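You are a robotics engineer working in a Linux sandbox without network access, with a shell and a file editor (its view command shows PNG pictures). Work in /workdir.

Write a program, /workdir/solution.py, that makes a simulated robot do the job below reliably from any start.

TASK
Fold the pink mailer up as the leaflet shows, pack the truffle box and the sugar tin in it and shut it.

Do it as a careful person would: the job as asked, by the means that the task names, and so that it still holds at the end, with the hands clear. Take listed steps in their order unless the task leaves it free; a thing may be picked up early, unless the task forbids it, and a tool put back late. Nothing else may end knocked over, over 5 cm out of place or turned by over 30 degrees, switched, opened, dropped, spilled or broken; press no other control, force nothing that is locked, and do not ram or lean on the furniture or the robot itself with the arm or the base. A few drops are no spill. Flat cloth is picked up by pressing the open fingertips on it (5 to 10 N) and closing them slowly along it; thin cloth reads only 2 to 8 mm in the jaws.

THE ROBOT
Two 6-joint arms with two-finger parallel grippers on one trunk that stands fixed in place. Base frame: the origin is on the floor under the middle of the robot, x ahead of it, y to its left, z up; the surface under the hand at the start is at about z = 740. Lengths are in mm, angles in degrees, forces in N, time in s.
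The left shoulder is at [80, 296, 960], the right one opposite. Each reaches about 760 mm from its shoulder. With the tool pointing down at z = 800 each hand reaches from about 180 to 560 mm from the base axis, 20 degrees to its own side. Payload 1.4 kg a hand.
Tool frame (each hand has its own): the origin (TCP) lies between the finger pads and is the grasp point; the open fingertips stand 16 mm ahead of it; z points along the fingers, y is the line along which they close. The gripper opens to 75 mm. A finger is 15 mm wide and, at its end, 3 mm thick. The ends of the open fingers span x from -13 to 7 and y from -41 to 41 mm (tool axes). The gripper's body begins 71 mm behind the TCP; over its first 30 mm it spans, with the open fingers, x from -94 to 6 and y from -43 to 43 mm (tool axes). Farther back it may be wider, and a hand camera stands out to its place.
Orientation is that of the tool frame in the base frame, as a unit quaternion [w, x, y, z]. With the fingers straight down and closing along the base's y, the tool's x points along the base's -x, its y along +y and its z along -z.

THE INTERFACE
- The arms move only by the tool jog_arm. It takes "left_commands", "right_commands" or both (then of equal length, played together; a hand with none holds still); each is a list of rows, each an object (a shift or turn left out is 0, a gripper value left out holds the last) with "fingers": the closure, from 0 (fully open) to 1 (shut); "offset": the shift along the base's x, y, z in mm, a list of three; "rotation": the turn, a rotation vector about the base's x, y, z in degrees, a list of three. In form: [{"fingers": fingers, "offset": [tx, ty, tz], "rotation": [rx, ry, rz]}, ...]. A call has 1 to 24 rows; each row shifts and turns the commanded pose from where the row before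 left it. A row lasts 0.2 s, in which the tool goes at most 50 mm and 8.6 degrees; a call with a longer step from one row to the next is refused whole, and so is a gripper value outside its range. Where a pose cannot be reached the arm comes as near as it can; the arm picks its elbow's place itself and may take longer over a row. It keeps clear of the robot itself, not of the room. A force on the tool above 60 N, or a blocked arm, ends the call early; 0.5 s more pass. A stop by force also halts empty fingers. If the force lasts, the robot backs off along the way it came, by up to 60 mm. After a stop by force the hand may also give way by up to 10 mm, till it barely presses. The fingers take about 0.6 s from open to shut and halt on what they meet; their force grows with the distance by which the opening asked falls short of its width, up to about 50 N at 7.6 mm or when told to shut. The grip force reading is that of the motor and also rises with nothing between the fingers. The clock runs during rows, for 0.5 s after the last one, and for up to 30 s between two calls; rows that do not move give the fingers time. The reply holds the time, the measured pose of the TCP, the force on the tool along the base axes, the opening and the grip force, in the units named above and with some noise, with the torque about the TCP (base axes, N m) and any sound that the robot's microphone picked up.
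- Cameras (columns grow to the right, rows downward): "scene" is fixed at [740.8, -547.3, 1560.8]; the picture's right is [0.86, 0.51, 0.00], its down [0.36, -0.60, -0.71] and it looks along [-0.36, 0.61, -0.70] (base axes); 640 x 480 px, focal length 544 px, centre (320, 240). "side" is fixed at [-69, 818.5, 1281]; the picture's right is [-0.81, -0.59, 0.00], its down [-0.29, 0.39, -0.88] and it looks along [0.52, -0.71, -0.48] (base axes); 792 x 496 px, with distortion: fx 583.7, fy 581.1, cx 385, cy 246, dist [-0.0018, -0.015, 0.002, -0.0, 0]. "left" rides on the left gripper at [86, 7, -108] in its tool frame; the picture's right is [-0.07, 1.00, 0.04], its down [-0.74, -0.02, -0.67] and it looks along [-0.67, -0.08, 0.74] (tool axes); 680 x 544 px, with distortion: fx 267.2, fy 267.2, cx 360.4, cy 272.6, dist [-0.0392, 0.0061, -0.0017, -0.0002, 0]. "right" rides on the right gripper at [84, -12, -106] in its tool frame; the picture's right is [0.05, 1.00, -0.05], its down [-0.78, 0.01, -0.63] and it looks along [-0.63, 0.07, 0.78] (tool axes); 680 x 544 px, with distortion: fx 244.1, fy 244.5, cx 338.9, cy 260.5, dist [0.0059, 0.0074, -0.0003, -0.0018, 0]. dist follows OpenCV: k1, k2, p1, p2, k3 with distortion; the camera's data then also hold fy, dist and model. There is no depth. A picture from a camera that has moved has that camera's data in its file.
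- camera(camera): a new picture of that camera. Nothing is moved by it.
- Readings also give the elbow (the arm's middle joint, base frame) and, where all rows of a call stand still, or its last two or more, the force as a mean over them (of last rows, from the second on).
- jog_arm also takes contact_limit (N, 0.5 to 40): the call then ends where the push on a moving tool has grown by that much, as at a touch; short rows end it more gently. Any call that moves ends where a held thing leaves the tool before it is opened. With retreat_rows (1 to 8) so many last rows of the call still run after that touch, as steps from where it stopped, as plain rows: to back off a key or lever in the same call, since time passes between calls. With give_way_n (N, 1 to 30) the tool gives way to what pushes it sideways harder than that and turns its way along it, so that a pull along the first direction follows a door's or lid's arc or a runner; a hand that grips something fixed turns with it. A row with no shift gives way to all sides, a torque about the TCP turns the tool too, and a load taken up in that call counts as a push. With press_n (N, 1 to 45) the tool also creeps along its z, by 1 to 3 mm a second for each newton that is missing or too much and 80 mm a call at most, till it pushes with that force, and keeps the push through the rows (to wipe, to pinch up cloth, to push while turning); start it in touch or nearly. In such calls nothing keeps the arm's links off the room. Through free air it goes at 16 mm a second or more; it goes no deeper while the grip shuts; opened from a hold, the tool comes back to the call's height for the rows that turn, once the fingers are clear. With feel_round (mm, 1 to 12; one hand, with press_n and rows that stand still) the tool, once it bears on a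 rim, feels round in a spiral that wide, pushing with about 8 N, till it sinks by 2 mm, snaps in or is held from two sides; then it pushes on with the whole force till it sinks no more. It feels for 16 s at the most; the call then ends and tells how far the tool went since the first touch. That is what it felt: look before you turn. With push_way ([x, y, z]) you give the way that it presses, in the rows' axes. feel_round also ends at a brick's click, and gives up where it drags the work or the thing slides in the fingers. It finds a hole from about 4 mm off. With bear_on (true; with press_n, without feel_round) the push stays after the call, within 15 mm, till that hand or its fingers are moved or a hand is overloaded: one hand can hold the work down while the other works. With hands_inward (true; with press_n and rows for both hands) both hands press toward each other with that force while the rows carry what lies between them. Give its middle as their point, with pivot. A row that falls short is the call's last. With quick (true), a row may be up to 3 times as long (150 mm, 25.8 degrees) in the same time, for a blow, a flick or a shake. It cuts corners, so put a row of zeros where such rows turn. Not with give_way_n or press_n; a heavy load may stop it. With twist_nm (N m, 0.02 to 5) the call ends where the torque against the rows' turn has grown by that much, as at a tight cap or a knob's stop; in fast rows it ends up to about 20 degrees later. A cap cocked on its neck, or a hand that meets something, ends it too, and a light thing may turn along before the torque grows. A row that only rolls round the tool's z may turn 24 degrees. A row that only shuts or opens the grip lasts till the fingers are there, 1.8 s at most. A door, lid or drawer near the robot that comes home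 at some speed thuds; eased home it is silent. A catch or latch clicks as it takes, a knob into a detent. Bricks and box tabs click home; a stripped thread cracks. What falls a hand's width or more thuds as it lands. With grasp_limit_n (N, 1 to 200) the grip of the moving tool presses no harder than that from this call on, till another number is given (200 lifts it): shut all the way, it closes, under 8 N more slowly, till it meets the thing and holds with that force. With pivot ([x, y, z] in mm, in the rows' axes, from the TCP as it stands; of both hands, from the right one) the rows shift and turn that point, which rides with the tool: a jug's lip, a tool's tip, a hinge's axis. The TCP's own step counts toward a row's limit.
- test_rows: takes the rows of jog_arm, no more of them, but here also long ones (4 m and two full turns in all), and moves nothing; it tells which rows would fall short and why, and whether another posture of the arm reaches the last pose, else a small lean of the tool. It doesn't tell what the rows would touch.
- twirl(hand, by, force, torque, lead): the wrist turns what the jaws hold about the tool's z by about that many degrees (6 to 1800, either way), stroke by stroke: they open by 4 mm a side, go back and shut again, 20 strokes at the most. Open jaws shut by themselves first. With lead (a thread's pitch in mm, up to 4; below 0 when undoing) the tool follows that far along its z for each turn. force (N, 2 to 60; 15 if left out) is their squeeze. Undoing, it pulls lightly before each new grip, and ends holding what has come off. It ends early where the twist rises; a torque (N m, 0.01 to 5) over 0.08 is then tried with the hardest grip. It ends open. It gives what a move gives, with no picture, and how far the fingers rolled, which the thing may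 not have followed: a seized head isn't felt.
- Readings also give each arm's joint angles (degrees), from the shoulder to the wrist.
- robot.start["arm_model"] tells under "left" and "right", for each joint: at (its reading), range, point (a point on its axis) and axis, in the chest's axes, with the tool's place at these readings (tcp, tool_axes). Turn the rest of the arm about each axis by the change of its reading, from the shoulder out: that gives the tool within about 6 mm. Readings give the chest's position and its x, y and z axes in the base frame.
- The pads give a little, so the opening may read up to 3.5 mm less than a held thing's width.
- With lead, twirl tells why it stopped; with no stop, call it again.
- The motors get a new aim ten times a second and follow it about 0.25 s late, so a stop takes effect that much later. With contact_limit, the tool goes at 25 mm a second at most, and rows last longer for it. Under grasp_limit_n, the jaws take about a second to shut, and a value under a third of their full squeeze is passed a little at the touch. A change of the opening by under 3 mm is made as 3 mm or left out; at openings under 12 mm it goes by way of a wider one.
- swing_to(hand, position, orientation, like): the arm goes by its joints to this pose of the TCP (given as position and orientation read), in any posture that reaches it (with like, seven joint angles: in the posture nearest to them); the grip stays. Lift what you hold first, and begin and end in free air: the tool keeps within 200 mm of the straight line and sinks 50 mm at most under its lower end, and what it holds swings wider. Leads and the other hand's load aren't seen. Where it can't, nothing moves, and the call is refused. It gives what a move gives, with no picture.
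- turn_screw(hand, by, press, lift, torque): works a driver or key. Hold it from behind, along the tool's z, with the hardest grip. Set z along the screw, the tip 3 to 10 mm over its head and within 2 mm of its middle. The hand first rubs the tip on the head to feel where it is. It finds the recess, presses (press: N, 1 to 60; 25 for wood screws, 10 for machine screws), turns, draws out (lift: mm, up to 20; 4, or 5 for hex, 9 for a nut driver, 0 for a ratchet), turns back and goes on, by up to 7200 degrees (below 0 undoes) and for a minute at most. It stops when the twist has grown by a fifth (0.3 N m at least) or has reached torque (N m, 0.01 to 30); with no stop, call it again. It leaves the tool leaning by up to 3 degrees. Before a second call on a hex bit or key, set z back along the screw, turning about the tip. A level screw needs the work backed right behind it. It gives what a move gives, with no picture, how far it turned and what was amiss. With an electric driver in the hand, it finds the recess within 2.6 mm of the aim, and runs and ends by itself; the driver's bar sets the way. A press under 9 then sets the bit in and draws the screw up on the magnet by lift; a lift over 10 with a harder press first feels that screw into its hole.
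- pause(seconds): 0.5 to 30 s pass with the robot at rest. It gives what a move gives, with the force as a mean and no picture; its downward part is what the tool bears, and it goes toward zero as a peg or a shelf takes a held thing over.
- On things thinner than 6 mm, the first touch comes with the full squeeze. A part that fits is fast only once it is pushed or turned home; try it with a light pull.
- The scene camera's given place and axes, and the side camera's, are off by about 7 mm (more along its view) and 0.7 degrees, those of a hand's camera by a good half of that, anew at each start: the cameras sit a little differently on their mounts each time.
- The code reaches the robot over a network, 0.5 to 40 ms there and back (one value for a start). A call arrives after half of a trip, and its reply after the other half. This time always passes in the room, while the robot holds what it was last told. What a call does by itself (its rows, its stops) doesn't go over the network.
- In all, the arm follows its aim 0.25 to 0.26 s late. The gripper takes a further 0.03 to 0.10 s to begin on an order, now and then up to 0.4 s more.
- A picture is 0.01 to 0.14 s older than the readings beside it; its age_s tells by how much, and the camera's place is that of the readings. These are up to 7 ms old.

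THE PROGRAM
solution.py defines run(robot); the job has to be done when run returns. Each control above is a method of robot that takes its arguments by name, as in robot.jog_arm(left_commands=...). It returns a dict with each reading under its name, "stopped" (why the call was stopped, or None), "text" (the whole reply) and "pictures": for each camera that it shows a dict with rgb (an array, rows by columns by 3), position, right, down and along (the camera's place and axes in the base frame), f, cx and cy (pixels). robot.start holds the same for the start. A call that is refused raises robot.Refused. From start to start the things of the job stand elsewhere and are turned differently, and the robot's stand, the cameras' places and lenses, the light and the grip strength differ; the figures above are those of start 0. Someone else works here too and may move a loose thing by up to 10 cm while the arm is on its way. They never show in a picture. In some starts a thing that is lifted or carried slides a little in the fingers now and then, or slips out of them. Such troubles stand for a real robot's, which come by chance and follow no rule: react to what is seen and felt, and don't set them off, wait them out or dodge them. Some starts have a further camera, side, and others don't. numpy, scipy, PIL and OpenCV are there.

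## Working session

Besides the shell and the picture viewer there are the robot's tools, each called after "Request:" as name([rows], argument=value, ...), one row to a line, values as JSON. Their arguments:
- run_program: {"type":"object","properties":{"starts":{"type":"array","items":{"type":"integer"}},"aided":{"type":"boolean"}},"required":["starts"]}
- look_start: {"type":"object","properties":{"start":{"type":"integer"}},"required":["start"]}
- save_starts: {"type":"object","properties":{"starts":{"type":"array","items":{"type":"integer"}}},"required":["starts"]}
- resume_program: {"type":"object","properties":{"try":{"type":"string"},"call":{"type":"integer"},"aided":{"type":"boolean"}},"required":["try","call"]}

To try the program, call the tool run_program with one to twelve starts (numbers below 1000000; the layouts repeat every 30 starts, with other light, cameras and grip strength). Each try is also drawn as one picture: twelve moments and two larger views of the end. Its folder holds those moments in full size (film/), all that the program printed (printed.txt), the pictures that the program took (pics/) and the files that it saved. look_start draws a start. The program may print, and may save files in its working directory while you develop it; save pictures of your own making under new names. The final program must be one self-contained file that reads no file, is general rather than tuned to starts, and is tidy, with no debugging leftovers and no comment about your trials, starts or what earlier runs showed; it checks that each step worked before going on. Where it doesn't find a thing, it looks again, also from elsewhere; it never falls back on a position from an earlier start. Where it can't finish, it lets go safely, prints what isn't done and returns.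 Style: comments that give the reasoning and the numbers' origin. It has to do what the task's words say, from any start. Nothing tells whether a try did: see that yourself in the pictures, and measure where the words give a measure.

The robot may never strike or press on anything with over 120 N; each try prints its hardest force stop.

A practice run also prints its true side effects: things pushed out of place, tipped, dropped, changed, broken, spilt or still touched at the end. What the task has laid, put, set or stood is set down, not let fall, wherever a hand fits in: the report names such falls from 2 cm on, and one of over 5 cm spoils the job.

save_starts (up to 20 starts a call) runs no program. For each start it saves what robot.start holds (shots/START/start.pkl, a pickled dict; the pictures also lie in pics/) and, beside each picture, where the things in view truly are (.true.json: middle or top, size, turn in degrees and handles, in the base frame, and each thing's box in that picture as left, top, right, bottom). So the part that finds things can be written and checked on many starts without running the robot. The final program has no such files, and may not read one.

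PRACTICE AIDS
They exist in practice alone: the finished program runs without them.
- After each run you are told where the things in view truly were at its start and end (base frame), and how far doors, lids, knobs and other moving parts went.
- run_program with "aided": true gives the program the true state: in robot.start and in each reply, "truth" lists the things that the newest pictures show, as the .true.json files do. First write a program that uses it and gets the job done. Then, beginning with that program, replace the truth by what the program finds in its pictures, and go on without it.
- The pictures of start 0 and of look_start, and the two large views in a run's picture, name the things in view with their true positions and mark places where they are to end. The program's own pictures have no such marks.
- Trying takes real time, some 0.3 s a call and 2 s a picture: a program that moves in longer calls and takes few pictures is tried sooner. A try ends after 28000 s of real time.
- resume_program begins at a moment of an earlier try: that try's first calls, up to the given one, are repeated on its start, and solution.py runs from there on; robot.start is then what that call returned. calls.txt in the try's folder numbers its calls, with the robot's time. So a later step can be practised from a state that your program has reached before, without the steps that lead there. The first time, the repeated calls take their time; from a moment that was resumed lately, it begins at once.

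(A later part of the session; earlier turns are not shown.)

```bash
cd /workdir/src; cat i_flaps.py; cat e_motion.py
```

```text
# ------------------------------------------------------------------------------------------------
# Folding the tray.  The card keeps only a good half of any bend, somewhat more if it is held for some
# seconds.  So a flap that is to stand upright by itself has to be folded nearly flat first.
# ------------------------------------------------------------------------------------------------

HAND_OVER = 46  # the back wall's angle when it goes from one hand to the other


def crease_torque(mailer, name, angle):
    """About what it takes (N mm) to bend a crease to this angle, as felt by the arm.  A crease is springy
    up to where it was bent before, a fresh one for 8 degrees, and it softens as it is bent farther."""
    rest = max(mailer.angles[name], 0)
    strength = PANEL[name].crease_length * np.interp(angle, (45, 110), (1.8, 1.0)) * (0.6 if "inner" in name else 1)
    return strength * np.clip((angle - rest) / ((30 if "inner" in name else 8) + 0.85 * rest), 0, 1)


def side_angles(side, outer, top, inner):
    return {f"{side} outer wall": outer, f"{side} wall top": top, f"{side} inner wall": inner}


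def hook(mailer, arm, panel, tilt, pitch, way_round=1, gap=36):
    """Jaws that open across a crease on the table.  The aim's point is the tip of the outer finger's inner face."""
    homeward = way_round * panel.axis * np.sign(mailer.way(*panel.axis) @ (arm_root(arm.side) - mailer.middle))
    axes = mailer.axes @ tool_axes(heading(homeward), tilt * panel.away + pitch * homeward)
    at = vec(2 + min(pitch, 4.5), math.copysign(gap / 2, axes[:, 1] @ mailer.way(*panel.away)), 16)
    return Aim(mailer.middle, axes, gap, at)


def scoop_stroke(mailer, arm, name, last, across, pitch, push):
    """A fingertip pushes on the cut edge of a flat flap and lifts it by friction."""
    panel, stages = PANEL[name], []
    spot, finger = panel.spot(panel.length, across), hook(mailer, arm, panel, 6, pitch)
    for angle in np.r_[0:10:2.5, steps(10, last, 5)]:
        state = mailer.folded({name: angle})
        force = state.way(*(crease_torque(mailer, name, angle) / panel.length * EZ - push * panel.away), on=name)
        stages.append((finger.but(point=state.point(*spot, on=name), force=force), state))
    # The flap follows the finger back, instead of snapping.
    behind, rest = mailer.way(*panel.away), mailer.folded({name: last / 2})
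    back = [(aim.but(force=0.3 * aim.force), state) for aim, state in stages[::-2] if state.angles[name] > 0.6 * last]
    return [(stages[0][0].slack(8 * behind + 30 * EZ), mailer), *stages, *back,
            (finger.but(point=rest.point(*spot, on=name) + 10 * behind + 30 * EZ), rest)]


def fold_stroke(mailer, arm, name, last, across, pitch, tilt):
    """A finger gets behind the edge of a flap that stands off the table, and folds it over."""
    panel, stages = PANEL[name], []
    for angle in steps(mailer.angles[name], last, 8):
        state, finger = mailer.folded({name: angle}), hook(mailer, arm, panel, np.interp(angle, (40, 90), (tilt, 12)), pitch)
        depth = min(0.27, 0.6 * sin(min(angle, 90))) * panel.length
        normal = state.way(*EZ, on=name)
        # At first the flap's edge bears on the finger's face, later the fingertip on the flap's face.
        inward, push = (finger.axes[:, 2], finger.axes[:, 1]) if angle < 78 else (-state.way(*panel.away, on=name), normal)
        force = push / (push @ normal) * crease_torque(mailer, name, angle) / (panel.length - 8)
        stages.append((finger.but(point=state.point(*panel.spot(panel.length, across), on=name) + depth * inward,
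                                  force=force), state))
    # The flap follows the finger back, instead of snapping up.
    back = [(aim.slack(), state) for aim, state in stages[::-2] if state.angles[name] > 0.6 * last]
    behind = stages[0][0].slack(mailer.way(*panel.away) * 10)
    return [(behind.but(30 * EZ), mailer), (behind, mailer), *stages, *back, (back[-1][0].but(35 * EZ), back[-1][1])]


def holds_for(name):
    return partial(floor_holds, rows=(85, 40, 20)) if PANEL[name].parent == "back wall" else floor_holds


def scoop(rig, arm, name, last, acrosses, seconds):
    """Lifts a flat flap off the table.  That takes up to 3 N, so with a friction of 0.6 a push of 5 N.  From
    about 10 N on the soft fingertip rides up over the edge.  A further attempt tries another push."""
    push = (6.8, 8.4, 5.6, 10, 7.5)[rig.attempt % 5]
    plans = (partial(scoop_stroke, arm=arm, name=name, last=last, across=across, pitch=pitch, push=push)
             for pitch in (8, 0, 16, 24) for across in acrosses)
    start, at_edge, *aims = set_up(rig, arm, plans, [name], holds_for(name))
    highest = int(np.argmax([aim.point[2] for aim in aims[:-1]]))
    behind = rig.mailer.way(*PANEL[name].away)
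    # The fingertip sticks to the table, so it may only just touch it on its way to the edge.
    outside = at_edge.slack(5 * behind)
    work(rig, arm, start, outside.but(6 * EZ), outside.but(-1.5 * EZ), speed=12)
    floor = np.clip((arm.point - outside.point)[2] - 1.5, -4, 0) * EZ
    work(rig, arm, at_edge.but(floor, force=at_edge.force - 2.5 * EZ), speed=4, rest=2)
    show(rig, arm)
    found = floor + behind * np.clip((arm.point - at_edge.point) @ behind, -5, 1)
    drive(rig, arm, [aim.but(found) for aim in aims[:highest + 1]], 1, 1.5, speed=12)
    rig.robot.pause(seconds=seconds)
    work(rig, arm, *aims[highest + 1:], speed=20)
    finish_stroke(rig, arm, {name: 0.47 * last})


def fold_over(rig, arm, name, last, acrosses, seconds):
    """Folds a flap that stands off the table to the angle `last`, and keeps it there for a while."""
    plans = (partial(fold_stroke, arm=arm, name=name, last=last, across=across, pitch=pitch, tilt=tilt)
             for tilt in (12, 2) for pitch in (20, 35, 5) for across in acrosses[::-1])
    aims = set_up(rig, arm, plans, [name], holds_for(name))
    deepest = max(k for k, aim in enumerate(aims) if aim.force.any())
    work(rig, arm, *aims[:deepest + 1], speed=12)
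    # Beyond 135 degrees the front wall's ears meet the sides, and each degree takes about a newton more.
    # The push slants as far as the table's friction allows, or the fingertip would slide toward the crease.
    down = rig.mailer.way(*-EZ - 0.12 * PANEL[name].away)
    while (missing := last - rig.mailer.angle_to(name, arm.point)) > 1 and arm.aim.force[2] > -34:
        rig.move(arm, arm.aim.but(force=arm.aim.force + np.clip(missing, 2, 7) * down))
    rig.robot.pause(seconds=seconds)
    show(rig, arm); truth(rig, arm.side)
    work(rig, arm, *aims[deepest + 1:], speed=20)
    finish_stroke(rig, arm, {name: 0.6 * last} | {panel.name: -15 for panel in PANELS if panel.parent == name})


def crease_front_wall(rig, arm):
    """This bends both front ears backward alike, and the nearer one is the better seen."""
    fold_over(rig, arm, "front wall", 152, [x * arm.sign for x in (26, 50)], 6)
    rig.mailer = rig.mailer.bent(f"{rig.other(arm).side} front ear", rig.mailer.angles[f"{arm.side} front ear"])


def lift_back_ear(rig, arm):
    scoop(rig, arm, f"{arm.side} back ear", 50, [85], 1)


def crease_back_ear(rig, arm):
    fold_over(rig, arm, f"{arm.side} back ear", 148, [85], 5)


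def crease_side(rig, arm):
    scoop(rig, arm, f"{arm.side} inner wall", 66, [0, -15], 6)


def raise_stroke(mailer, side, last, steep, lean, slant):
    """Takes the inner wall by its faces and pulls the outer wall up by it, till the hand leans inward by `lean`.
    A `steep` hand stays above the things on the table; the shutting jaws bring the wall up to its slope."""
    outer, top, name = side_angles(side, 0, 0, 0)
    panel, fold = PANEL[name], mailer.angles[name]
    z, x = -panel.away * cos(slant) + EY * sin(slant), -EY * cos(slant) - panel.away * sin(slant)

    def stage(angle, gap, off=0, aside=0, pull=0):
        below = angle + mailer.angles[top]
        state = mailer.folded({outer: angle, name: np.clip(fold, steep - below, 90 + lean - below)})
        point = state.point(*panel.spot(42, 0) + (HALF_CARD - aside) * EZ - off * z, on=name)
        force = state.way(0, 0, pull * crease_torque(mailer, outer, angle) / (INNER_X - OUTER_X), on=outer)
        return Aim(point, state.frame(name)[:3, :3] @ np.c_[x, np.cross(z, x), z], gap, force=force), state

    first, rest = mailer.angles[outer], 0.58 * last
    aside = max(panel.length * sin(steep - first - mailer.bend(name)) - 27, 0)
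    return [stage(first, 70, 45, aside), stage(first, 70, 0, aside),
            *(stage(angle, 0, pull=1) for angle in steps(first, last, 6)),
            *(stage(angle, 0) for angle in steps(last - 8, rest, 8)), stage(rest, 36), stage(rest, 36), stage(rest, 36, 45)]


def raise_side(rig, arm):
    walls = list(side_angles(arm.side, 0, 0, 0))
    plans = (partial(raise_stroke, side=arm.side, last=88, steep=steep, lean=lean, slant=slant)
             for steep in (55, 68) for lean in (25, 15, 5) for slant in (10, 32))
    start, astride, *aims = set_up(rig, arm, plans, walls)
    highest = max(k for k, aim in enumerate(aims) if aim.force.any())
    rig.move(arm, start, astride, speed=15)
    rig.move(arm, aims[0], rest=3)
    drive(rig, arm, aims[:highest + 1], 3, 3)
    rig.robot.pause(seconds=6)
    work(rig, arm, *aims[highest + 1:])
    finish_stroke(rig, arm, {walls[0]: 49, walls[2]: rig.mailer.bend(walls[2])})


def turn_stroke(mailer, name, last, slant):
    """Takes an upright ear by its faces from above and turns it round its crease.  A pure twist does not
    tip the wall that it hangs on.  The wrist slants away from the crease."""
    panel = PANEL[name]
    z, x = EY * cos(slant) - panel.away * sin(slant), -panel.away * cos(slant) - EY * sin(slant)

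    def stage(angle, gap, off=0):
        state = mailer.folded({name: angle, panel.parent: min(mailer.angles[panel.parent], 92 if angle > 20 else 180)})
        axes = state.folded({name: max(angle, 0)}).frame(name)[:3, :3] @ np.c_[x, np.cross(z, x), z]
        return Aim(state.point(*panel.spot(40, -100) + HALF_CARD * EZ, on=name) - off * axes[:, 2], axes, gap), state

    # The wrist cannot turn much more than 150 degrees, so a flap that is bent backward is first pushed straight.
    first, rest = mailer.angles[name], 0.6 * last
    return [stage(first, 56, 50), stage(first, 56), stage(max(first, 0), 56),
            *(stage(angle, 0) for angle in np.r_[steps(max(first, 0), last, 7.5), steps(last, rest, 7.5)]),
            stage(rest, 24), stage(rest, 24), stage(rest, 24, 50)]


def crease_front_ear(rig, arm):
    name = f"{arm.side} front ear"
    plans = (partial(turn_stroke, name=name, last=150, slant=slant) for slant in (15, 22, 8, 0, 30))
    start, astride, straight, *aims = set_up(rig, arm, plans, [name], partial(floor_holds, columns=(70, 130)), [name])
    deepest = int(np.argmax([norm(rotvec_of(aim.axes @ start.axes.T)) for aim in aims]))
    rig.move(arm, start, astride, straight, speed=15)
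    rig.move(arm, aims[0], rest=3)
    work(rig, arm, *aims[:deepest + 1])
    rig.robot.pause(seconds=6)
    show(rig, arm); truth(rig, arm.side)
    work(rig, arm, *aims[deepest + 1:])
    finish_stroke(rig, arm, {"front wall": min(rig.mailer.angles["front wall"], 92), name: 88})


def ear_grip(mailer, side, spot, lean, gap, off=0):
    """A stage with the jaws on a back ear, while the hand leans toward the front."""
    ear, axes = f"{side} back ear", mailer.axes @ tool_axes(-90, (0, -lean))
    point = mailer.point(*PANEL[ear].spot(*spot) + HALF_CARD * EZ, on=ear)
    return Aim(point - off * axes[:, 2], axes, gap, PAD), mailer


def pulling(stage, y, torque):
    """The stage with the force that gives this torque about the crease at `y`."""
    aim, state = stage
    lever = np.cross(state.way(1, 0, 0), aim.point - state.point(0, y, 0))
    return aim.but(force=lever / (lever @ lever) * torque), state


def tip_stroke(mailer, side, slant):
    """Tips the whole blank up by a back ear, round the front wall's crease.  Its weight adds 100 N mm."""
    crease = mailer.point(0, -WALL_Y, 0)

    def stage(angle, gap, off=0, pull=0):
        tipped = Mailer(motion(np.r_[0, 0, 0, mailer.way(angle, 0, 0)], crease) @ mailer.pose, mailer.angles | {"front wall": angle})
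        return pulling(ear_grip(tipped, side, (41, 102), slant, gap, off), -WALL_Y, pull * (crease_torque(mailer, "front wall", angle) + 100))

    return [stage(0, 36, 45), stage(0, 36), *(stage(angle, 0, pull=1) for angle in steps(0, 40, 4)),
            *(stage(angle, 0) for angle in (30, 20, 10, 0)), stage(0, 30), stage(0, 30), stage(0, 30, 45)]


def lift_front_wall(rig, arm):
    """This crease is too long and stiff for a fingertip's friction.  So the wall is held down, and the rest lifted."""
    plans = (partial(tip_stroke, side=arm.side, slant=slant) for slant in (0, 8, 16, 24))
    start, astride, *aims = set_up(rig, arm, plans, [f"{arm.side} back ear"],
                                   partial(floor_holds, rows=(-92,), columns=(20, 45, 0, 60), gaps=(20,)))
    rig.move(arm, start, astride, speed=15)
    rig.move(arm, astride.but(gap=0), rest=3)
    drive(rig, arm, aims[:-7], 2, 2)
    rig.robot.pause(seconds=3)
    show(rig, arm); truth(rig, "scene")
    work(rig, arm, *aims[-7:-5])
    let_go(rig, rig.other(arm))
    rig.move(arm, *aims[-5:], speed=15)
    rig.mailer = rig.mailer.folded({"front wall": 18})
    look(rig, *rig.arms, creases=["front wall"])


def pull_stroke(mailer, side, slant):
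    """Turns the back wall half way up by an ear.  The grip's twist lifts the lid's weight and a little more.
    From farther back on the ear the camera would strike the front wall."""
    ear, first = f"{side} back ear", max(mailer.angles["back wall"], 0)
    grip = partial(ear_grip, side=side, spot=(41, 84))

    def stage(angle):
        state = mailer.folded({"back wall": angle, ear: np.interp(angle, (first, first + 20), (mailer.angles[ear], 90))})
        return pulling(grip(state, lean=slant + angle - first, gap=0), WALL_Y, 0.7 * crease_torque(mailer, "back wall", angle))

    return [grip(mailer, lean=slant, gap=36, off=45), grip(mailer, lean=slant, gap=36),
            *map(stage, steps(first, max(HAND_OVER, first + 4), 5))]


def take_over_stroke(mailer, side, slant):
    """High on the ear, so that the fingers will clear the front ear."""
    grip = partial(ear_grip, side=side, spot=(35, 106), lean=slant)
    return [grip(mailer, gap=36, off=45), grip(mailer, gap=36), grip(mailer.folded({f"{side} back ear": 90}), gap=0)]


def hold_back_wall(rig, arm, angle):
    """Turns the back wall to this angle by the ear in the jaws.  The hand then acts like a weight of 7 N that hangs
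    over the base, which keeps the wall up and the tray flat without any push along the table."""
    mailer, holds = rig.mailer, []
    for stage in steps(mailer.angles["back wall"], angle, 4):
        pose = motion(np.r_[0, 0, 0, mailer.way(stage - mailer.angles["back wall"], 0, 0)], mailer.point(0, WALL_Y, 0)) @ arm.aim.pose
        point = mailer.point(EAR_X / 2 * arm.sign, WALL_Y - np.interp(stage, (HAND_OVER, 88), (52, 38)), 45)
< truncated lines 261-466 >
...3]))) for a, b in zip(stations, stations[1:])])


# The robot's shape as balls, from the given sizes and from pictures.  A finger is a three-cornered
# plate: its edge on the camera's side runs along z, the other at 45 degrees.
FINGER_BALLS = np.vstack([balls((5.7, 1.3, 14.7, 1.3), (-4, 11, -48, 11)),
                          balls((-1.5, 1.3, 14.7, 1.3), (-30, 6, -22, 6), (-52, 9, -43, 10), (-82, 12, -58, 15))])
HAND_BALLS = np.vstack([*(balls((-82, y, -68, 13), (-6, y, -68, 13)) for y in (-30, 0, 30)),
                        balls((-44, 0, -166, 29), (-44, 0, -100, 29)), balls((-10, 0, -120, 9), (75, 0, -120, 9)),
                        [(90, 0, -116, 24)]])
LINK_BALLS = [balls((0, 0, 130, 33), (0, 0, 264, 38)), balls((0, 0, 0, 48), (60, 0, 60, 48), (110, 0, 60, 30), (245, 0, 60, 30)),
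              vec((0, 0, 0, 36), (74, 0, 50, 32), (74, 0, 70, 32))]
FINGERS = 2 * len(FINGER_BALLS)
GRIPPER = FINGERS + len(HAND_BALLS)
RADII = np.vstack([FINGER_BALLS, FINGER_BALLS, HAND_BALLS, *LINK_BALLS])[:, 3]


def arm_balls(side, q, gap):
    """The balls' centres: first the fingers, then the rest of the hand, then the links."""
    *links, _, tool = link_poses(side, q)
    finger = FINGER_BALLS + vec(0, gap / 2, 0, 0)
    parts = [(tool, np.vstack([finger, finger * vec(1, -1, 1, 1), HAND_BALLS])), *zip(links, LINK_BALLS)]
    return np.vstack([place(pose, part[:, :3]) for pose, part in parts])


class Arm:
    """One arm: what it was told, what it reads, and where it truly is."""

    def __init__(self, side, reply):
        self.side, self.sign = side, SIDES[side]
        self.calibration = Calibration(side)
        self.correction = np.eye(4)
        self.way_out, self.load, self.taken_at = [], None, None
        self.lag, self.trim = np.zeros(6), np.zeros(6)
        self.read(reply)
        self.told_gap = self.gap
        self.start_afresh()

    def read(self, reply):
        w, x, y, z = reply[f"{self.side}_orientation"]
        self.reading = pose_of(Rotation.from_quat([x, y, z, w]).as_matrix(), reply[f"{self.side}_position"])
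        self.joints = solve_joints(self.side, self.reading)[0]
        self.gap = reply[f"{self.side}_width"]

    def start_afresh(self):
        self.told, self.wanted, self.lag = self.reading, self.joints, np.zeros(6)
        self.aim_here()

    def aim_here(self):
        pose = self.correction @ self.calibration.true_pose(self.wanted)
        self.aim = Aim(place(pose, TIP), pose[:3, :3], self.told_gap)

    @property
    def pose(self):
        return self.correction @ self.calibration.true_pose(self.joints, self.aim.force, self.aim.at)

    @property
    def point(self):
        return place(self.pose, self.aim.at)

    @property
    def push(self):
        """The force that the tool exerts, good to a newton or two."""
        behind = (solve_joints(self.side, self.told)[0] - self.lag - self.trim - self.joints) / FRICTION_LAG
        slopes = levers(self.side, self.joints, self.aim.at)[0] / (STIFFNESS * FRICTION_LAG)[:, None]
        return np.linalg.lstsq(slopes, behind, rcond=None)[0]

    @property
    def lack(self):
        """The force with which the joints' springs pull the tool toward its aim, beyond the one that was planned."""
        slopes = levers(self.side, self.joints, self.aim.at)[0]
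        return np.linalg.solve(1000 * np.radians(slopes.T / STIFFNESS @ slopes), self.aim.point - self.point)

    def joints_for(self, aim):
        """What the joints should read at an aim, what to add for its force, and the room to the limits."""
        q, room = solve_joints(self.side, inverse(self.correction) @ aim.pose)
        wanted = self.calibration.reading(np.maximum(q, JOINT_LOW), aim.force, aim.at)
        spring = levers(self.side, q, aim.at)[0] @ aim.force / STIFFNESS
        return wanted, spring, min(room, (wanted + spring - JOINT_LOW).min(), (JOINT_HIGH - wanted - spring).min())

    def shape_at(self, aim):
        """The arm's balls where they are and where they are commanded to be, and its room to its own limits.
        The robot keeps itself clear by the commanded posture, keeps its hands 160 mm ahead of its middle,
        and takes an arm for blocked whose joint stays some 20 degrees behind."""
        if self.side not in aim.shapes:
            wanted, spring, joint_room = self.joints_for(aim)
            q = solve_joints(self.side, inverse(self.correction) @ aim.pose)[0]
            told = arm_balls(self.side, wanted + spring, aim.gap)
            room = min(2 * joint_room, 4 * (17 - np.abs(spring).max()),
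                       (told[:, 0] - RADII)[np.r_[:GRIPPER, -3:0]].min() - 160)
            aim.shapes[self.side] = (place(self.correction, arm_balls(self.side, q, aim.gap)), told,
                                     room if joint_room > -1 else joint_room - 50)
        return aim.shapes[self.side]

    def row_to(self, aim):
        wanted, spring, _ = self.joints_for(aim)
        self.lag = np.clip(self.lag + 2 * (wanted - self.wanted), -FRICTION_LAG, FRICTION_LAG)
        change = change_between(self.told, tool_pose(self.side, wanted + spring + self.lag + self.trim))
        change /= max(1, norm(change[:3]) / 49, norm(change[3:]) / 8.5)
        self.told = pose_of(rot(change[3:]) @ self.told[:3, :3], self.told[:3, 3] + change[:3])
        self.aim, self.wanted = aim, wanted
        gap = 0 if self.load else aim.gap
        if abs(gap - self.told_gap) > JAW_STEP or gap == 0:
            self.told_gap = gap
        return {"offset": change[:3].tolist(), "rotation": change[3:].tolist(),
                "fingers": float(np.clip(1 - self.told_gap / OPEN, 0, 1))}


class Rig:
    """Both arms and the cameras, with what is known of the things that they must keep clear of."""

    def __init__(self, robot):
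        self.robot = robot
        self.left, self.right = self.arms = [Arm(side, robot.start) for side in SIDES]
        self.fixed_cameras = [name for name in ("scene", "side") if name in robot.start["pictures"]]
        self.fixed_poses = {}
        self.mailer, self.surroundings = None, None
        self.goods, self.packed, self.dropped = {}, {}, {}  # on the table, in the mailer, and yet to be found again
        self.clicks, self.latched, self.attempt = 0, [], 0

    @property
    def table(self):
        return self.mailer.middle[2] - HALF_CARD

    def other(self, arm):
        return self.left if arm is self.right else self.right

    def take(self, reply):
        for arm in self.arms:
            arm.read(reply)
        self.clicks += reply["text"].count("click")

    def follow(self, paths, speed=30, rest=0, **options):
        """Runs arms through their lists of aims side by side, at `speed` millimetres a row."""
        rows = [{arm: arm.aim for arm in paths}]
        for i in range(max(len(path) for path in paths.values())):
            legs = {arm: (rows[-1][arm], path[min(i, len(path) - 1)]) for arm, path in paths.items()}
            # A newton of push is some 4 mm of command.
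            count = math.ceil(max(max(norm(end.point - place(start.pose, end.at)) / speed, 0.5,
                                      norm(end.force - start.force) * 4 / max(speed, 10),
                                      norm(rotvec_of(end.axes @ start.axes.T)) / min(7.5, speed))
                                  for start, end in legs.values()) - 1e-6)
            rows += [{arm: start.toward(end, (k + 1) / count) for arm, (start, end) in legs.items()} for k in range(count)]
        rows = rows[1:] + rows[-1:] * rest
        for first in range(0, len(rows), 24):
            reply = self.robot.jog_arm(**options, **{
                f"{arm.side}_commands": [arm.row_to(row[arm]) for row in rows[first:first + 24]] for arm in paths})
            self.take(reply)
            stopped = reply["stopped"] or ("out of reach" if "short" in reply["text"] else "")
            if stopped:
                debug(stopped, reply["left_contact_force"], reply["right_contact_force"])
                holding = {arm: [arm.aim] for arm in self.arms if arm.aim.force.any()}
                for arm in self.arms:
                    arm.start_afresh()
                if "left the tool" not in stopped or any(arm.load for arm in self.arms):
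                    raise Trouble(f"a move ended early: {stopped}")
                # Card that gives way between the jaws also counts as a thing lost.
                done = first + int(re.search(r"row (\d+)", stopped)[1]) - 1
                return self.follow(holding | {arm: [row[arm] for row in rows[done:]] for arm in paths}, speed, **options)

    def move(self, arm, *aims, **options):
        self.follow({arm: aims}, **options)

    def room(self, arm, aim, beside=None, mailer=None, touching=()):
        """An arm's least spare room (about millimetres) at an aim, with the other arm at the aim `beside`.
        The fingers may touch the table, card that lies on it and the panels and goods named."""
        mailer = mailer or self.mailer
        centres, told, own_room = arm.shape_at(aim)
        if own_room < -50:
            return own_room
        spare = [own_room, (centres[:, 2] - RADII)[FINGERS:].min() - self.table - 8,
                 (mailer.distance(centres[FINGERS:]) - RADII[FINGERS:]).min() - 3,
                 (mailer.distance(centres[:FINGERS], [*mailer.lying(), *touching]) - RADII[:FINGERS]).min() * 2]
        if self.surroundings:
            spare.append((self.surroundings.room(centres) - RADII).min() - 5)
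        spare += [(cdist(centres, good.corners).min(1) - RADII).min() for name, good in self.goods.items() if name not in touching]
        if beside:
            others = self.other(arm).shape_at(beside)
            true, told = (cdist(*pair) - RADII - RADII[:, None] for pair in zip((centres, told), others))
            spare += [true.min() - 3, told[GRIPPER:].min() - 22, told[:, GRIPPER:].min() - 22]
        return min(spare)

    def travel(self, arm, goal):
        """Takes one arm through free air, joint by joint, by way of a detour if the straight way is blocked."""
        other, start = self.other(arm), arm.aim.slack()
        arm.correction = np.eye(4)

        def between(first, last):
            ends = [solve_joints(arm.side, inverse(arm.correction) @ aim.pose)[0] for aim in (first, last)]
            poses = [arm.correction @ tool_pose(arm.side, q) for q in steps(*ends, 2.5)[1:-1]]
            return [Aim(place(pose, TIP), pose[:3, :3], last.gap) for pose in poses] + [last]

        def spare(aim):
            least = min(self.room(arm, aim, other.aim), place(aim.pose, TIP)[2] - self.table)
            if not arm.load:
                return least
            load = place(aim.pose, arm.load.corners)
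            return min(least, self.mailer.distance(load).min(), self.surroundings.room(load).min(), load[:, 2].min() - self.table)

        def room_along(path, at_first, at_last, worst=-np.inf):
            # Near its ends a path can have no more room than they have.
            least = np.inf
            for k in sorted(range(len(path) - 1), key=lambda k: abs(k - len(path) / 2)):
                least = min(least, spare(path[k]) - min(30, at_first - 2 + 2 * k, at_last + 2 * (len(path) - k - 3)))
                if least < worst:
                    break
            return least

        def exits(aim):
            ways = [-aim.axes[:, 2], *itertools.product((-1, 0, 1), (-1, 0, 1), (0.4, 1.5))]
            ends = [end for end in (aim.but(90 * unit(way)) for way in ways) if arm.joints_for(end)[2] > 0]
            ends.sort(key=lambda end: -room_along([*between(aim, end), end], spare(aim), np.inf))
            return [[], *([end] for end in ends[:4]), *([end, end.but(80 * EZ)] for end in ends[:1])]

        def routes():
            yield start, goal
            ways = itertools.product(exits(start), ([], [self.parked(arm)]), exits(goal))
            yield from sorted(([start, *out, *middle, *back[::-1], goal] for out, middle, back in ways), key=len)

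        at_start, at_goal, best = spare(start), spare(goal), (-np.inf, None)
        for route in routes():
            if all(arm.joints_for(aim)[2] > -1 for aim in route[1:]):
                path = [aim for leg in zip(route, route[1:]) for aim in between(*leg)]
                best = max(best, (room_along(path, at_start, at_goal, best[0]), path), key=lambda entry: entry[0])
                if best[0] >= 0:
                    break
        if best[0] < 0: explain_travel(self, arm, best, at_start, at_goal)
        if best[1] is None or min(map(spare, best[1])) < min(0, at_start, at_goal) - 4:
            raise Trouble(f"no free way for the {arm.side} arm")
        # Every second point is a row, and the last rows slow down.
        *path, before, goal = start, *best[1]
        self.move(arm, *path[1::2], *(before.toward(goal, share) for share in (0, 0.7, 1)), speed=48)
        # What is left of the miss in free air is the error in the robot's own weight compensation.
        arm.trim = arm.trim + 0.3 * (arm.wanted - arm.joints)

    def bring(self, goals):
        """Takes the arms to their goals in turn.  The second first makes way if it has to."""
        (first, goal), *_ = goals.items()
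        if self.room(first, goal, self.other(first).aim) < min(15, self.room(first, goal)):
            self.park(self.other(first))
        for arm, goal in goals.items():
            self.travel(arm, goal)

    def parked(self, arm):
        return Aim((330, -340 * arm.sign, self.table + 200), tool_axes(180), arm.aim.gap)

    def park(self, *arms):
        for arm in arms:
            if norm(place(arm.aim.pose, TIP) - self.parked(arm).point) > 20:
                self.travel(arm, self.parked(arm))

    def fixed_view(self, name):
        """A fixed camera's picture, with its calibrated pose once that is known, and the arms masked."""
        view = View(self.robot.camera(camera=name)["pictures"][name])
        if name in self.fixed_poses:
            view.pose, view.anchor, view.doubt = self.fixed_poses[name], self.mailer.middle, vec(1, 1, 1, 0.3, 0.3, 0.2)
        for arm in self.arms:
            view.hide(arm.shape_at(arm.aim)[0], RADII)
        return view

    def all_views(self):
        return [*map(self.fixed_view, self.fixed_cameras), *map(self.view, self.arms)]

    def view(self, arm):
        """A hand's picture, with the calibrated pose of its camera and the other arm masked."""
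        view = View(self.robot.camera(camera=arm.side)["pictures"][arm.side])
        arm.correction = np.eye(4)
        view.side, view.joints, view.gap = arm.side, arm.joints, arm.gap
        view.mount = inverse(arm.reading) @ view.pose
        view.pose = arm.pose @ arm.calibration.mount(view.mount)
        view.anchor, view.doubt = arm.pose[:3, 3], vec(1.5, 1.5, 1.5, 0.35, 0.35, 0.35)
        view.hide(self.other(arm).shape_at(self.other(arm).aim)[0][GRIPPER:], RADII[GRIPPER:])
        return view
```

```bash
cd /workdir/src; sed -n 255,470p i_flaps.py
```

```text
    """Turns the back wall to this angle by the ear in the jaws.  The hand then acts like a weight of 7 N that hangs
    over the base, which keeps the wall up and the tray flat without any push along the table."""
    mailer, holds = rig.mailer, []
    for stage in steps(mailer.angles["back wall"], angle, 4):
        pose = motion(np.r_[0, 0, 0, mailer.way(stage - mailer.angles["back wall"], 0, 0)], mailer.point(0, WALL_Y, 0)) @ arm.aim.pose
        point = mailer.point(EAR_X / 2 * arm.sign, WALL_Y - np.interp(stage, (HAND_OVER, 88), (52, 38)), 45)
        holds.append(Aim(point, pose[:3, :3], 0, place(inverse(pose), point), -7 * EZ))
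    rig.move(arm, *holds, speed=8)
    rig.mailer = mailer.folded({"back wall": angle, f"{arm.side} back ear": 90})
    free = holds[-1].slack().but(gap=30)
    arm.way_out = [free.but(gap=0), free, free, free.but(-50 * free.axes[:, 2])]
    show(rig, arm); truth(rig, "scene")


def raise_back_wall(rig, arm):
    """No hand can turn with the wall all the way, so the other one turns it half way and then hands it over.
    Leaves this hand holding it."""
    helper = rig.other(arm)
    plans = (partial(pull_stroke, side=helper.side, slant=slant) for slant in (0, 3, 6, 10, 14))
    start, astride, *aims = set_up(rig, helper, plans, [f"{helper.side} back ear"], partial(floor_holds, columns=(0, 20, 33, 39, 45)))
    rig.move(helper, start, astride, speed=15)
    rig.move(helper, aims[0], rest=3)
    work(rig, helper, *aims, speed=10)
    show(rig, helper); truth(rig, "scene")
    rig.mailer = rig.mailer.folded({"back wall": max(HAND_OVER, rig.mailer.angles["back wall"] + 4)})
    hold_back_wall(rig, helper, rig.mailer.angles["back wall"])
    let_go(rig, arm)
    plans = (partial(take_over_stroke, side=arm.side, slant=slant) for slant in (2, 6, -2, 10))
    start, astride, grip = set_up(rig, arm, plans, [f"{arm.side} back ear"], creases=["back wall"])
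    rig.move(arm, start, astride, speed=15)
    rig.move(arm, grip, rest=3)
    hold_back_wall(rig, arm, rig.mailer.angles["back wall"])
    let_go(rig, helper)
    rig.park(helper)
    # At 90 degrees the ear would stand on the base, and the wings be in the side walls' way.
    hold_back_wall(rig, arm, 88)


def plumb_stroke(mailer, side, lean):
    """Takes the front wall between the jaws for a moment, which leaves it at 88 degrees.  The side's top
    only fits if it stands between 86 (else the ear is too high) and 90."""
    sign, state = SIDES[side], mailer.folded({"front wall": 88})
    axes = mailer.axes @ tool_axes(90 - 90 * sign, (lean * sign, -2))
    grip = Aim(state.point(55 * sign, -114, 0, on="front wall"), axes, 0, PAD)
    return [(grip.but(-40 * axes[:, 2], gap=36), mailer), (grip.but(gap=36), mailer), (grip, state)]


def plumb_walls(rig, arm):
    plans = [partial(plumb_stroke, side=arm.side, lean=lean) for lean in (10, 16, 22, 30)]
    # With the lid off the table there may be room for the tray at a better place.  It takes both hands to
    # bring it there: led by the ear alone, it would swing like a trailer.
    if not is_at(rig, goal := work_place(rig), 2):
        lead(rig, arm, set_up(rig, arm, plans, ["front wall"]), goal)
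    start, astride, grip = set_up(rig, arm, plans, ["front wall"], creases=["back wall"])
    debug("back wall", rig.mailer.angles["back wall"]); truth(rig, "scene")
    for _ in range(3):
        if abs(rig.mailer.angles["back wall"] - 87.5) < 2:
            break
        hold_back_wall(rig, rig.other(arm), 88)
        look(rig, arm, creases=["back wall"])
        debug("back wall", rig.mailer.angles["back wall"]); truth(rig, "scene")
    rig.move(arm, start, astride, grip, speed=15, rest=2)
    rig.move(arm, astride, astride, start)
    rig.mailer = rig.mailer.folded({"front wall": min(rig.mailer.angles["front wall"], 88)})


def roll_stroke(mailer, side, across, slant):
    """One finger pushes a side up till it leans on the front and back walls, and wipes it over the ears.
    With the other finger behind the outer wall the hand then rolls the inner wall down."""
    walls = list(side_angles(side, 0, 0, 0))
    sign, first, panel = SIDES[side], vec(*(mailer.angles[wall] for wall in walls)), PANEL[walls[2]]

    def stage(angles, off=(0, 0)):
        state, fold = mailer.folded(side_angles(side, *angles)), angles[1] + angles[2]
        # Far from the creases the push would fold them before the outer wall is up.
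        radius, lean = np.interp(fold, (50, 130, 160), (22, 38, 52)), np.interp(sum(angles), (80, 190, 255), (35, 28, 0))
        late = np.clip((fold - 70) / 70, 0, 1)
        point = state.point(*panel.spot(radius + off[0], across + (6 - across) * late) - off[1] * EZ, on=panel.name)
        behind = OUTER_X + HALF_CARD + np.interp(fold, (80, 100, 130), (25, 0, 2))
        gap = min(OPEN, (behind - sign * place(inverse(mailer.pose), point)[0]) / cos(lean)) if fold > 75 else OPEN
        push = np.interp(angles[1] - first[1], (0, 12), (0, 125)) / (radius + 5) * np.interp(fold, (110, 140), (1, 0))
        force = state.way(*push * (EZ + 0.4 * panel.away), on=panel.name) - 2 * late * EZ
        axes = mailer.axes @ rot_y(sign * lean) @ tool_axes(-90, (0, -slant - (40 - slant) * late))
        return Aim(point, axes, gap, (6, sign * gap / 2, 16), force), state

    corners = [*np.maximum.accumulate([first, (90, first[1] + 6, first[2] + 12), (90, 16, 66), (90, 16, 130)]), (90, 55, 125)]
    return [stage(first, (70, 18)), stage(first, (0, 18)), stage(first),
            *(stage(angles) for leg in zip(corners, corners[1:]) for angles in steps(*leg, 8)[1:])]


def roll_side(rig, arm):
    plans = (partial(roll_stroke, side=arm.side, across=across, slant=slant) for across in (20, 14) for slant in (42, 45))
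    aims = set_up(rig, arm, plans, side_panels(arm.side), wall_holds, [f"{arm.side} outer wall"])
    work(rig, arm, *aims, aims[-1].but(gap=0, at=aims[-1].at * vec(1, 0, 1) + arm.sign * ROLLED_WALL / 2 * EY), speed=16, rest=2)
    show(rig, arm); truth(rig, arm.side)
    rig.mailer = rig.mailer.folded(side_angles(arm.side, 90, 90, 90))


def palm_press(rig, arm, force, cant):
    """The palm presses on the rolled wall.  Shut jaws would take the load off it, so they are ajar and canted:
    a push that acts farther in makes the inner fingertip, 60 mm lower, hold the inner wall with the force
    `cant`.  Some forward push keeps the commanded hand away from the robot's body."""
    grip = wall_grip(rig.mailer, arm.side, 14, lean=-4)
    point = rig.mailer.point((87 - 60 * cant / force) * arm.sign, -38, WALL_HEIGHT)
    options = (Aim(point, grip.axes, grip.gap, place(inverse(grip.pose), point),
                   force * rig.mailer.way(-0.3 * share * arm.sign, share, -1)) for share in steps(0.1, 0.3, 0.02))
    return choose(options, lambda aim: [arm.shape_at(aim)[2]], enough=2)


def latch_side(rig, arm):
    """The roll leaves the wall's top steep and the tabs short of their slots.  It takes some 40 N on the top
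    to make both click home."""
    if arm.gap > 14:  # The top has folded first, and the tabs stand on the base.  It must be free to rise.
        rig.move(arm, arm.aim.but(gap=34), wall_grip(rig.mailer, arm.side, 34, 7), speed=8)
        rig.move(arm, wall_grip(rig.mailer, arm.side, 0, 7), rest=4)
        show(rig, arm); truth(rig, arm.side)
    if not 5 < arm.gap < 15:
        raise Trouble(f"the {arm.side} wall has not rolled in")
    heard, astride = rig.clicks, wall_grip(rig.mailer, arm.side, 14)
    rig.move(arm, astride.but(6 * EZ), astride.but(force=-8 * EZ), speed=5, rest=1)
    for force, cant in ((44, 13), (48, 17), (48, 10), (50, 22), (50, 14)):
        rig.move(arm, wall_grip(rig.mailer, arm.side, 0).but(force=-8 * EZ), rest=2)
        truth(rig, arm.side)
        rig.move(arm, palm_press(rig, arm, 10, 10), rest=2)
        rig.move(arm, palm_press(rig, arm, force, cant), speed=15, rest=6)
        show(rig, arm); truth(rig, arm.side)
        if rig.clicks < heard + 2:
            rig.move(arm, *(palm_press(rig, arm, force, less) for less in np.linspace(cant, 0, 23)))
            show(rig, arm); truth(rig, arm.side)
        rig.move(arm, astride.but(force=-8 * EZ))
        if rig.clicks >= heard + 2:
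            break
    free = wall_grip(rig.mailer, arm.side, 0).but(gap=44)
    rig.move(arm, astride, free, free.but(10 * EZ), free.but(70 * EZ - 30 * free.axes[:, 2]))
    if rig.clicks < heard + 2:
        raise Trouble(f"the tabs of the {arm.side} wall did not click")
    rig.latched.append(arm.side)


def astride_stroke(mailer, side):
    grip = wall_grip(mailer, side, 44, 8)
    return [(grip.but(70 * EZ - 30 * grip.axes[:, 2]), mailer), (grip, mailer)]


def close_side(rig, arm):
    """Until one side is closed, the other hand has to keep the back wall up."""
    holder = rig.other(arm)
    if rig.mailer.bend(f"{arm.side} inner wall") > 155:
        holds = wall_holds if rig.latched else floor_holds
        rig.move(arm, *set_up(rig, arm, [partial(astride_stroke, side=arm.side)], side_panels(arm.side), holds))
    else:
        if not rig.latched:
            raise_back_wall(rig, holder)
            plumb_walls(rig, arm)
        roll_side(rig, arm)
    latch_side(rig, arm)
    if holder.side in rig.latched:  # Now that the walls are square, the first side's top can be pressed level.
        rig.move(holder, palm_press(rig, holder, 12, 4), palm_press(rig, holder, 30, 4), speed=15, rest=4)
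    rig.mailer = rig.mailer.folded(dict.fromkeys(["front wall", "back wall", *side_panels(arm.side)], 90))
    finish_stroke(rig, arm, {"lid": 0})
```

```bash
cd /workdir/src; cat h_strokes.py; cat m_job.py
```

```text
# ------------------------------------------------------------------------------------------------
# Working with one hand while the other holds.  A stroke is a list of stages: an aim for the working
# hand, and the mailer as it is then.  A plan makes a stroke for a mailer.
# ------------------------------------------------------------------------------------------------


def choose(options, room_of, enough=6):
    """The first of the options that leaves enough room, or else the one that leaves most."""
    best = (-np.inf, None)
    for option in options:
        least = np.inf
        for room in room_of(option):
            least = min(least, room)
            if least <= best[0]:
                break
        best = max(best, (least, option), key=lambda entry: entry[0])
        if best[0] >= enough:
            break
    explain(*best) if best[0] < enough else 0
    if best[0] < -4:
        raise Trouble("the hands find no room")
    return best[1]


def presses(rig, arm, point, force, gap):
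    """Ways for a hand to press the card down with both fingertips at a point."""
    for lean, turn in itertools.product((15, 28, 40), (0, 25, -25, 45, -45, 75, -75)):
        toward = heading(arm_root(arm.side) - point) + turn
        press = Aim(point, tool_axes(toward, lean * vec(cos(toward), sin(toward))), gap, (6.5, 0, 16), -force * EZ)
        if rig.room(arm, press) > 0:
            yield press


def floor_holds(rig, arm, stages, rows=(0, 12, 24, -20, 33), columns=(0, 20, -20, 45, -45, 70, -70), gaps=(40, 70)):
    """Holds on the flat card, each after the aim that leads to it.  Those near the line of the stroke's push
    come first; with open jaws and 30 N a hold stands about 1 N m of twist."""
    points = [rig.mailer.point(x * arm.sign, y, HALF_CARD) for y in rows for x in columns]
    twists = [max(abs(np.cross(aim.point - point, aim.force)[2]) for aim, _ in stages) for point in points]
    force = 12 + 1.4 * max(norm(aim.force) for aim, _ in stages)
    for twist, point in sorted(zip(twists, points), key=lambda entry: entry[0]):
        for press in presses(rig, arm, point, force, gaps[-1] if twist > 500 else gaps[0]) if twist < 1100 else ():
            yield press.slack(30 * EZ), press


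def side_panels(side):
    return [f"{side} {part}" for part in ("outer wall", "wall top", "inner wall", "front ear", "back ear")]


def wall_grip(mailer, side, gap, lift=0, lean=0):
    """Jaws astride a side wall, the outer finger along its outside, the palm just on its top."""
    sign = SIDES[side]
    return Aim(mailer.point(sign * (OUTER_X + HALF_CARD), -34, 72 + lift),
               mailer.axes @ rot_y(sign * lean) @ tool_axes(-90, (0, -40)), gap, PALM - sign * max(gap, ROLLED_WALL) / 2 * EY)


def wall_holds(rig, arm, stages):
    """The hold on a finished side wall."""
    hold = wall_grip(rig.mailer, arm.side, ROLLED_WALL - 2.5).but(force=-12 * EZ)
    yield hold.slack(70 * EZ - 30 * hold.axes[:, 2]).but(gap=44), hold


def front_holds(rig, arm, stages):
    """Jaws on the front wall, with the hand leaning out of the lid's way, just clear of the side wall."""
    for lean in (45, 38, 52):
        axes = rig.mailer.axes @ tool_axes(90 - 90 * arm.sign, (lean * arm.sign, 0))
        hold = Aim(rig.mailer.point((76 - 28 * sin(lean) / cos(lean)) * arm.sign, -WALL_Y, 48), axes, 0, force=-15 * EZ)
        yield hold.slack(20 * EZ - 25 * axes[:, 2]).but(gap=30), hold


def rim_holds(rig, arm, stages, rows=(-22, -30), gap=44):
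    """Both fingertips on a side wall's top.  Too far in they still rest on it, but too far out they slip off."""
    for lean, row in itertools.product((55, 49, 60), rows):
        axes = rig.mailer.axes @ tool_axes(90 - 90 * arm.sign, (lean * arm.sign, 0))
        hold = Aim(rig.mailer.point(88 * arm.sign, row, WALL_HEIGHT + 1.5), axes, gap, (7, 0, 16), -18 * EZ)
        yield hold.slack(24 * EZ), hold


def coarse_first(stroke):
    """The stages in the order in which room is checked: the ends, then ever more between."""
    return [stroke[0], stroke[-1], *(stroke[k] for k in sorted(range(1, len(stroke) - 1), key=lambda k: -(k & -k)))]


def take_hold(rig, holder, above, hold):
    """The hand stops just short of its hold, so that what it is off to the side can be made up for.
    It lands lightly, and only presses if it is borne."""
    near = above.toward(hold.slack().but(gap=above.gap), 0.7)
    rig.move(holder, above, near, speed=12)
    show(rig, holder, "near")
    hold = hold.but(np.clip(near.point - holder.point, -5, 5) * (1, 1, 0))
    holder.way_out = [hold.slack(), hold.slack().but(gap=above.gap), above]
    landing = hold.but(force=-3 * EZ)
    for aims in ([*holder.way_out[1::-1], landing, landing], [hold]):
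        rig.move(holder, *aims, speed=15)
        show(rig, holder, "hold")
        if holder.point[2] < hold.point[2] - 9:
            raise Trouble(f"the {holder.side} hand has slipped off")


def set_up(rig, arm, plans, touching, holds=floor_holds, creases=()):
    """Picks a plan and brings the hand to its start.  The other hand takes hold of the mailer, unless it
    already holds it.  Gives the stroke's aims, for the mailer as it is seen from there."""
    holder, before = rig.other(arm), rig.mailer
    holding = holder.aim.force.any()

    def options():
        for plan in plans:
            stages = coarse_first(plan(before))
            if all(rig.room(arm, aim, None, state, touching) > -4 for aim, state in stages):
                for above, hold in [(holder.aim, holder.aim)] if holding else holds(rig, holder, stages):
                    yield plan, stages, above, hold

    def room_of(option):
        _, stages, above, hold = option
        yield from (rig.room(arm, aim, braced(hold, aim), state, touching) for aim, state in stages)
        if not holding:
            yield from (rig.room(holder, above, aim, state) for aim, state in stages[:2])
            astride = hold.but(gap=above.gap)
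            lift = 8 * EZ * (hold.point[2] > rig.table + 20)
            yield from (rig.room(holder, braced(astride, aim).but(lift), None, state) for aim, state in stages)

    plan, stages, above, hold = choose(options(), room_of)
    note(getattr(plan, "keywords", ""), place(inverse(before.pose), hold.point)[:2], before.axes.T @ hold.axes[:, 2] * 10)
    if holding:
        rig.travel(arm, stages[0][0])
        look(rig, arm, creases=creases)
    else:
        rig.bring({holder: above, arm: stages[0][0]})
        look(rig, arm, holder, creases=creases)
        if not is_at(rig, before.pose, 2.5):
            raise Trouble("the mailer has moved")
        above, hold = (aim.carried(rig.mailer.pose @ inverse(before.pose)) for aim in (above, hold))
        take_hold(rig, holder, above, hold)
    return [aim for aim, _ in plan(rig.mailer)]


def braced(hold, aim):
    """The hold, pushing against the working hand: the card slides easily on the table."""
    return hold.but(force=vec(*-0.7 * aim.force[:2], hold.force[2])) if hold.force[2] and (aim.force.any() or hold.force[:2].any()) else hold


def work(rig, arm, *aims, **options):
    holder = rig.other(arm)
    rig.follow({arm: aims, holder: [braced(holder.aim, aim) for aim in aims]}, **options)


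def drive(rig, arm, aims, parts, most, repeats=1, **options):
    """Works through the aims in some parts.  Creases differ, so the push that was missing at the end of one
    part, up to `most`, is added in the next.  The last aim is repeated while the hand stays short of it."""
    ways, extra = [unit(way + 1e-9) for way in np.gradient([aim.point for aim in aims], axis=0)], 0
    for part in [*np.array_split(range(len(aims)), parts), *[[-1]] * repeats]:
        work(rig, arm, *(aims[k].but(force=aims[k].force + extra * ways[k]) for k in part), **options)
        extra = np.clip(extra + arm.lack @ ways[part[-1]], 0, most)
        if CHUNK or repeats > 1: show(rig, arm)
        if part[-1] == -1 and (aims[-1].point - arm.point) @ ways[-1] < 3:
            break


def track(rig, arm, parts):
    """Keeps the hand on its path: after each part the push that is added to the planned one is corrected, up to 4 N."""
    extra = np.zeros(3)
    for aims in parts:
        work(rig, arm, *(aim.but(force=aim.force + extra) for aim in aims), speed=10)
        show(rig, arm); truth(rig, arm.side)
        if norm(arm.aim.point - arm.point) > 30:
            raise Trouble(f"the {arm.side} hand has left its path")
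        extra = extra + 0.8 * arm.lack
        extra = extra / max(1, norm(extra) / 4)


def let_go(rig, holder):
    way_out, holder.way_out = holder.way_out, []
    rig.move(holder, *way_out, speed=20)


def finish_stroke(rig, arm, expected):
    """Lets go, and measures the creases that are expected to have come to rest at new angles."""
    let_go(rig, rig.other(arm))
    for name, angle in expected.items():
        rig.mailer = rig.mailer.bent(name, angle)
    look(rig, arm, rig.other(arm), creases=list(expected))


# ------------------------------------------------------------------------------------------------
# The job.  Each step has a test, made from what was last seen, heard or felt, and the next thing to
# do is always the first step that fails its test.
# ------------------------------------------------------------------------------------------------

ATTEMPTS = 5


class Step:
    """What to do, the test for its being done, and the creases that are in doubt if it goes wrong."""

    def __init__(self, text, action, is_done, creases=()):
        self.text, self.action, self.is_done, self.creases = text, action, is_done, creases
        self.attempts = 0


def job_steps(rig):
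    def fold(verb, name, wanted, least, action, arm, others=(), unless=()):
        """After two attempts the angle `least` will do.  A fold is not redone once those in `unless` are begun."""
        def is_done():
            return (rig.mailer.bend(name) >= (wanted if step.attempts < 2 else least)
                    or any(rig.mailer.bend(later) > 20 for later in unless))

        step = Step(f"{verb} the {name}", partial(action, rig, arm), is_done, sorted([name, *others], key=INDEX.get))
        return step

    front_ears = [f"{side} front ear" for side in SIDES]
    for arm in rig.arms:
        yield fold("lift", f"{arm.side} back ear", 12, 9, lift_back_ear, arm)
        yield fold("fold", f"{arm.side} back ear", 78, 72, crease_back_ear, arm)
    yield fold("lift", "front wall", 12, 9, lift_front_wall, rig.left)
    yield fold("fold", "front wall", 85, 78, crease_front_wall, rig.right, front_ears, front_ears)
    for arm in rig.arms:
        yield fold("fold", f"{arm.side} front ear", 78, 72, crease_front_ear, arm, ["front wall"])
    for arm in rig.arms:
        yield fold("lift", f"{arm.side} inner wall", 24, 20, crease_side, arm, unless=[f"{arm.side} outer wall"])
    for arm in rig.arms:
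        yield fold("raise", f"{arm.side} outer wall", 38, 34, raise_side, arm, [f"{arm.side} inner wall"])
    for arm in rig.arms[::-1]:
        yield Step(f"close the {arm.side} side", partial(close_side, rig, arm), partial(rig.latched.count, arm.side),
                   ["front wall", "back wall", f"{arm.side} outer wall", f"{arm.side} inner wall"])
    for name in (BOX, TIN):
        yield Step(f"pack the {name}", partial(pack, rig, name), partial(rig.packed.get, name))
    for arm in rig.arms[::-1]:
        yield fold("fold", f"{arm.side} lid wing", 85, 80, crease_wing, arm, ["lid"], ["lid", "tuck flap"])
    yield fold("fold", "tuck flap", 56, 50, crease_tuck, rig.right, ["lid"], ["lid"])
    # A lid only stays more than 66 degrees shut if its flap is inside.
    yield fold("tuck in", "lid", 66, 66, tuck_in, rig.right, ["tuck flap"])
    yield fold("press home", "lid", 90, 86, press_lid, rig.right, ["tuck flap"])


def withdraw(rig, arm):
    """Stops pushing, opens the jaws unless they carry a good, and backs away from the card."""
    if arm.way_out:
        # A back wall that was left to snap down would tip the tray up.
        if arm.aim.gap == 0 and rig.mailer.angles["back wall"] > 70 and not rig.clicks:
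            hold_back_wall(rig, arm, 52)
        return let_go(rig, arm)
    here = Aim(place(arm.pose, TIP), arm.pose[:3, :3], arm.told_gap)
    free = here.but(gap=max(here.gap, min(arm.gap + 24, OPEN)))
    ways = (length * unit(up * EZ - here.axes[:, 2]) for length in (90, 50, 20, 0) for up in (0.8, 0, 3))
    away = choose(map(free.but, ways), lambda aim: [arm.shape_at(aim)[2]])
    near = rig.mailer.distance(arm.shape_at(here)[0][:FINGERS]).min() < 20 or here.point[2] < rig.table + 25
    rig.move(arm, here, *([free, free, away] if near else []), speed=15, **({} if arm.load else {"grasp_limit_n": 200}))


def recover(rig, creases):
    """Frees the hands after a mishap and finds out how things stand."""
    for arm in rig.arms:
        if arm.load and not is_held(arm):
            rig.dropped[arm.load.name], arm.load = arm.load.carried(arm.pose), None
    clear_hands(rig)
    relocate(rig, creases)
    for good in list(rig.dropped.values()):
        find_dropped(rig, good)
        del rig.dropped[good.name]


def persist(action, *arguments):
    """Tries an action a few times, and passes on the last trouble."""
    for left in range(2, -1, -1):
        try:
            return action(*arguments)
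        except Trouble as trouble:
            if not left:
                raise
            print(f"Trying again: {trouble}.")


def do_job(rig, job):
    persist(survey, rig)
    unsettled = False
    while step := next((step for step in job if not step.is_done()), None):
        if step.attempts == ATTEMPTS:
            raise Trouble(f"{ATTEMPTS} attempts to {step.text} have failed")
        rig.attempt, step.attempts = step.attempts, step.attempts + 1
        try:
            # A tray that could not be brought back to its place is worked on where it is.
            unsettled = rig.mailer.angles["lid"] < 20 and not (unsettled and rig.latched)
            if unsettled:
                settle(rig)
                unsettled = False
            step.action()
        except Trouble as trouble:
            print(f"Could not {step.text}: {trouble}.")
            persist(recover, rig, step.creases)


def clear_hands(rig):
    for arm in sorted(rig.arms, key=lambda arm: len(arm.way_out)):
        withdraw(rig, arm)
    for arm in rig.arms:
        if arm.load:
            set_down(rig, arm, arm.taken_at)
    rig.park(*rig.arms)


def run(robot):
    rig = Rig(robot)
    job = list(job_steps(rig))
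    try:
        do_job(rig, job)
        print("The mailer is folded, packed and shut.")
    except Exception as trouble:  # Whatever went wrong, the hands must still let go.
        undone = [step.text for step in job if not (rig.mailer and step.is_done())]
        print(f"Giving up: {trouble}. Not done: {', '.join(undone)}.")
    try:
        if rig.mailer:
            persist(clear_hands, rig)
    except (Trouble, robot.Refused) as trouble:
        print(f"The hands could not be taken clear: {trouble}.")
```

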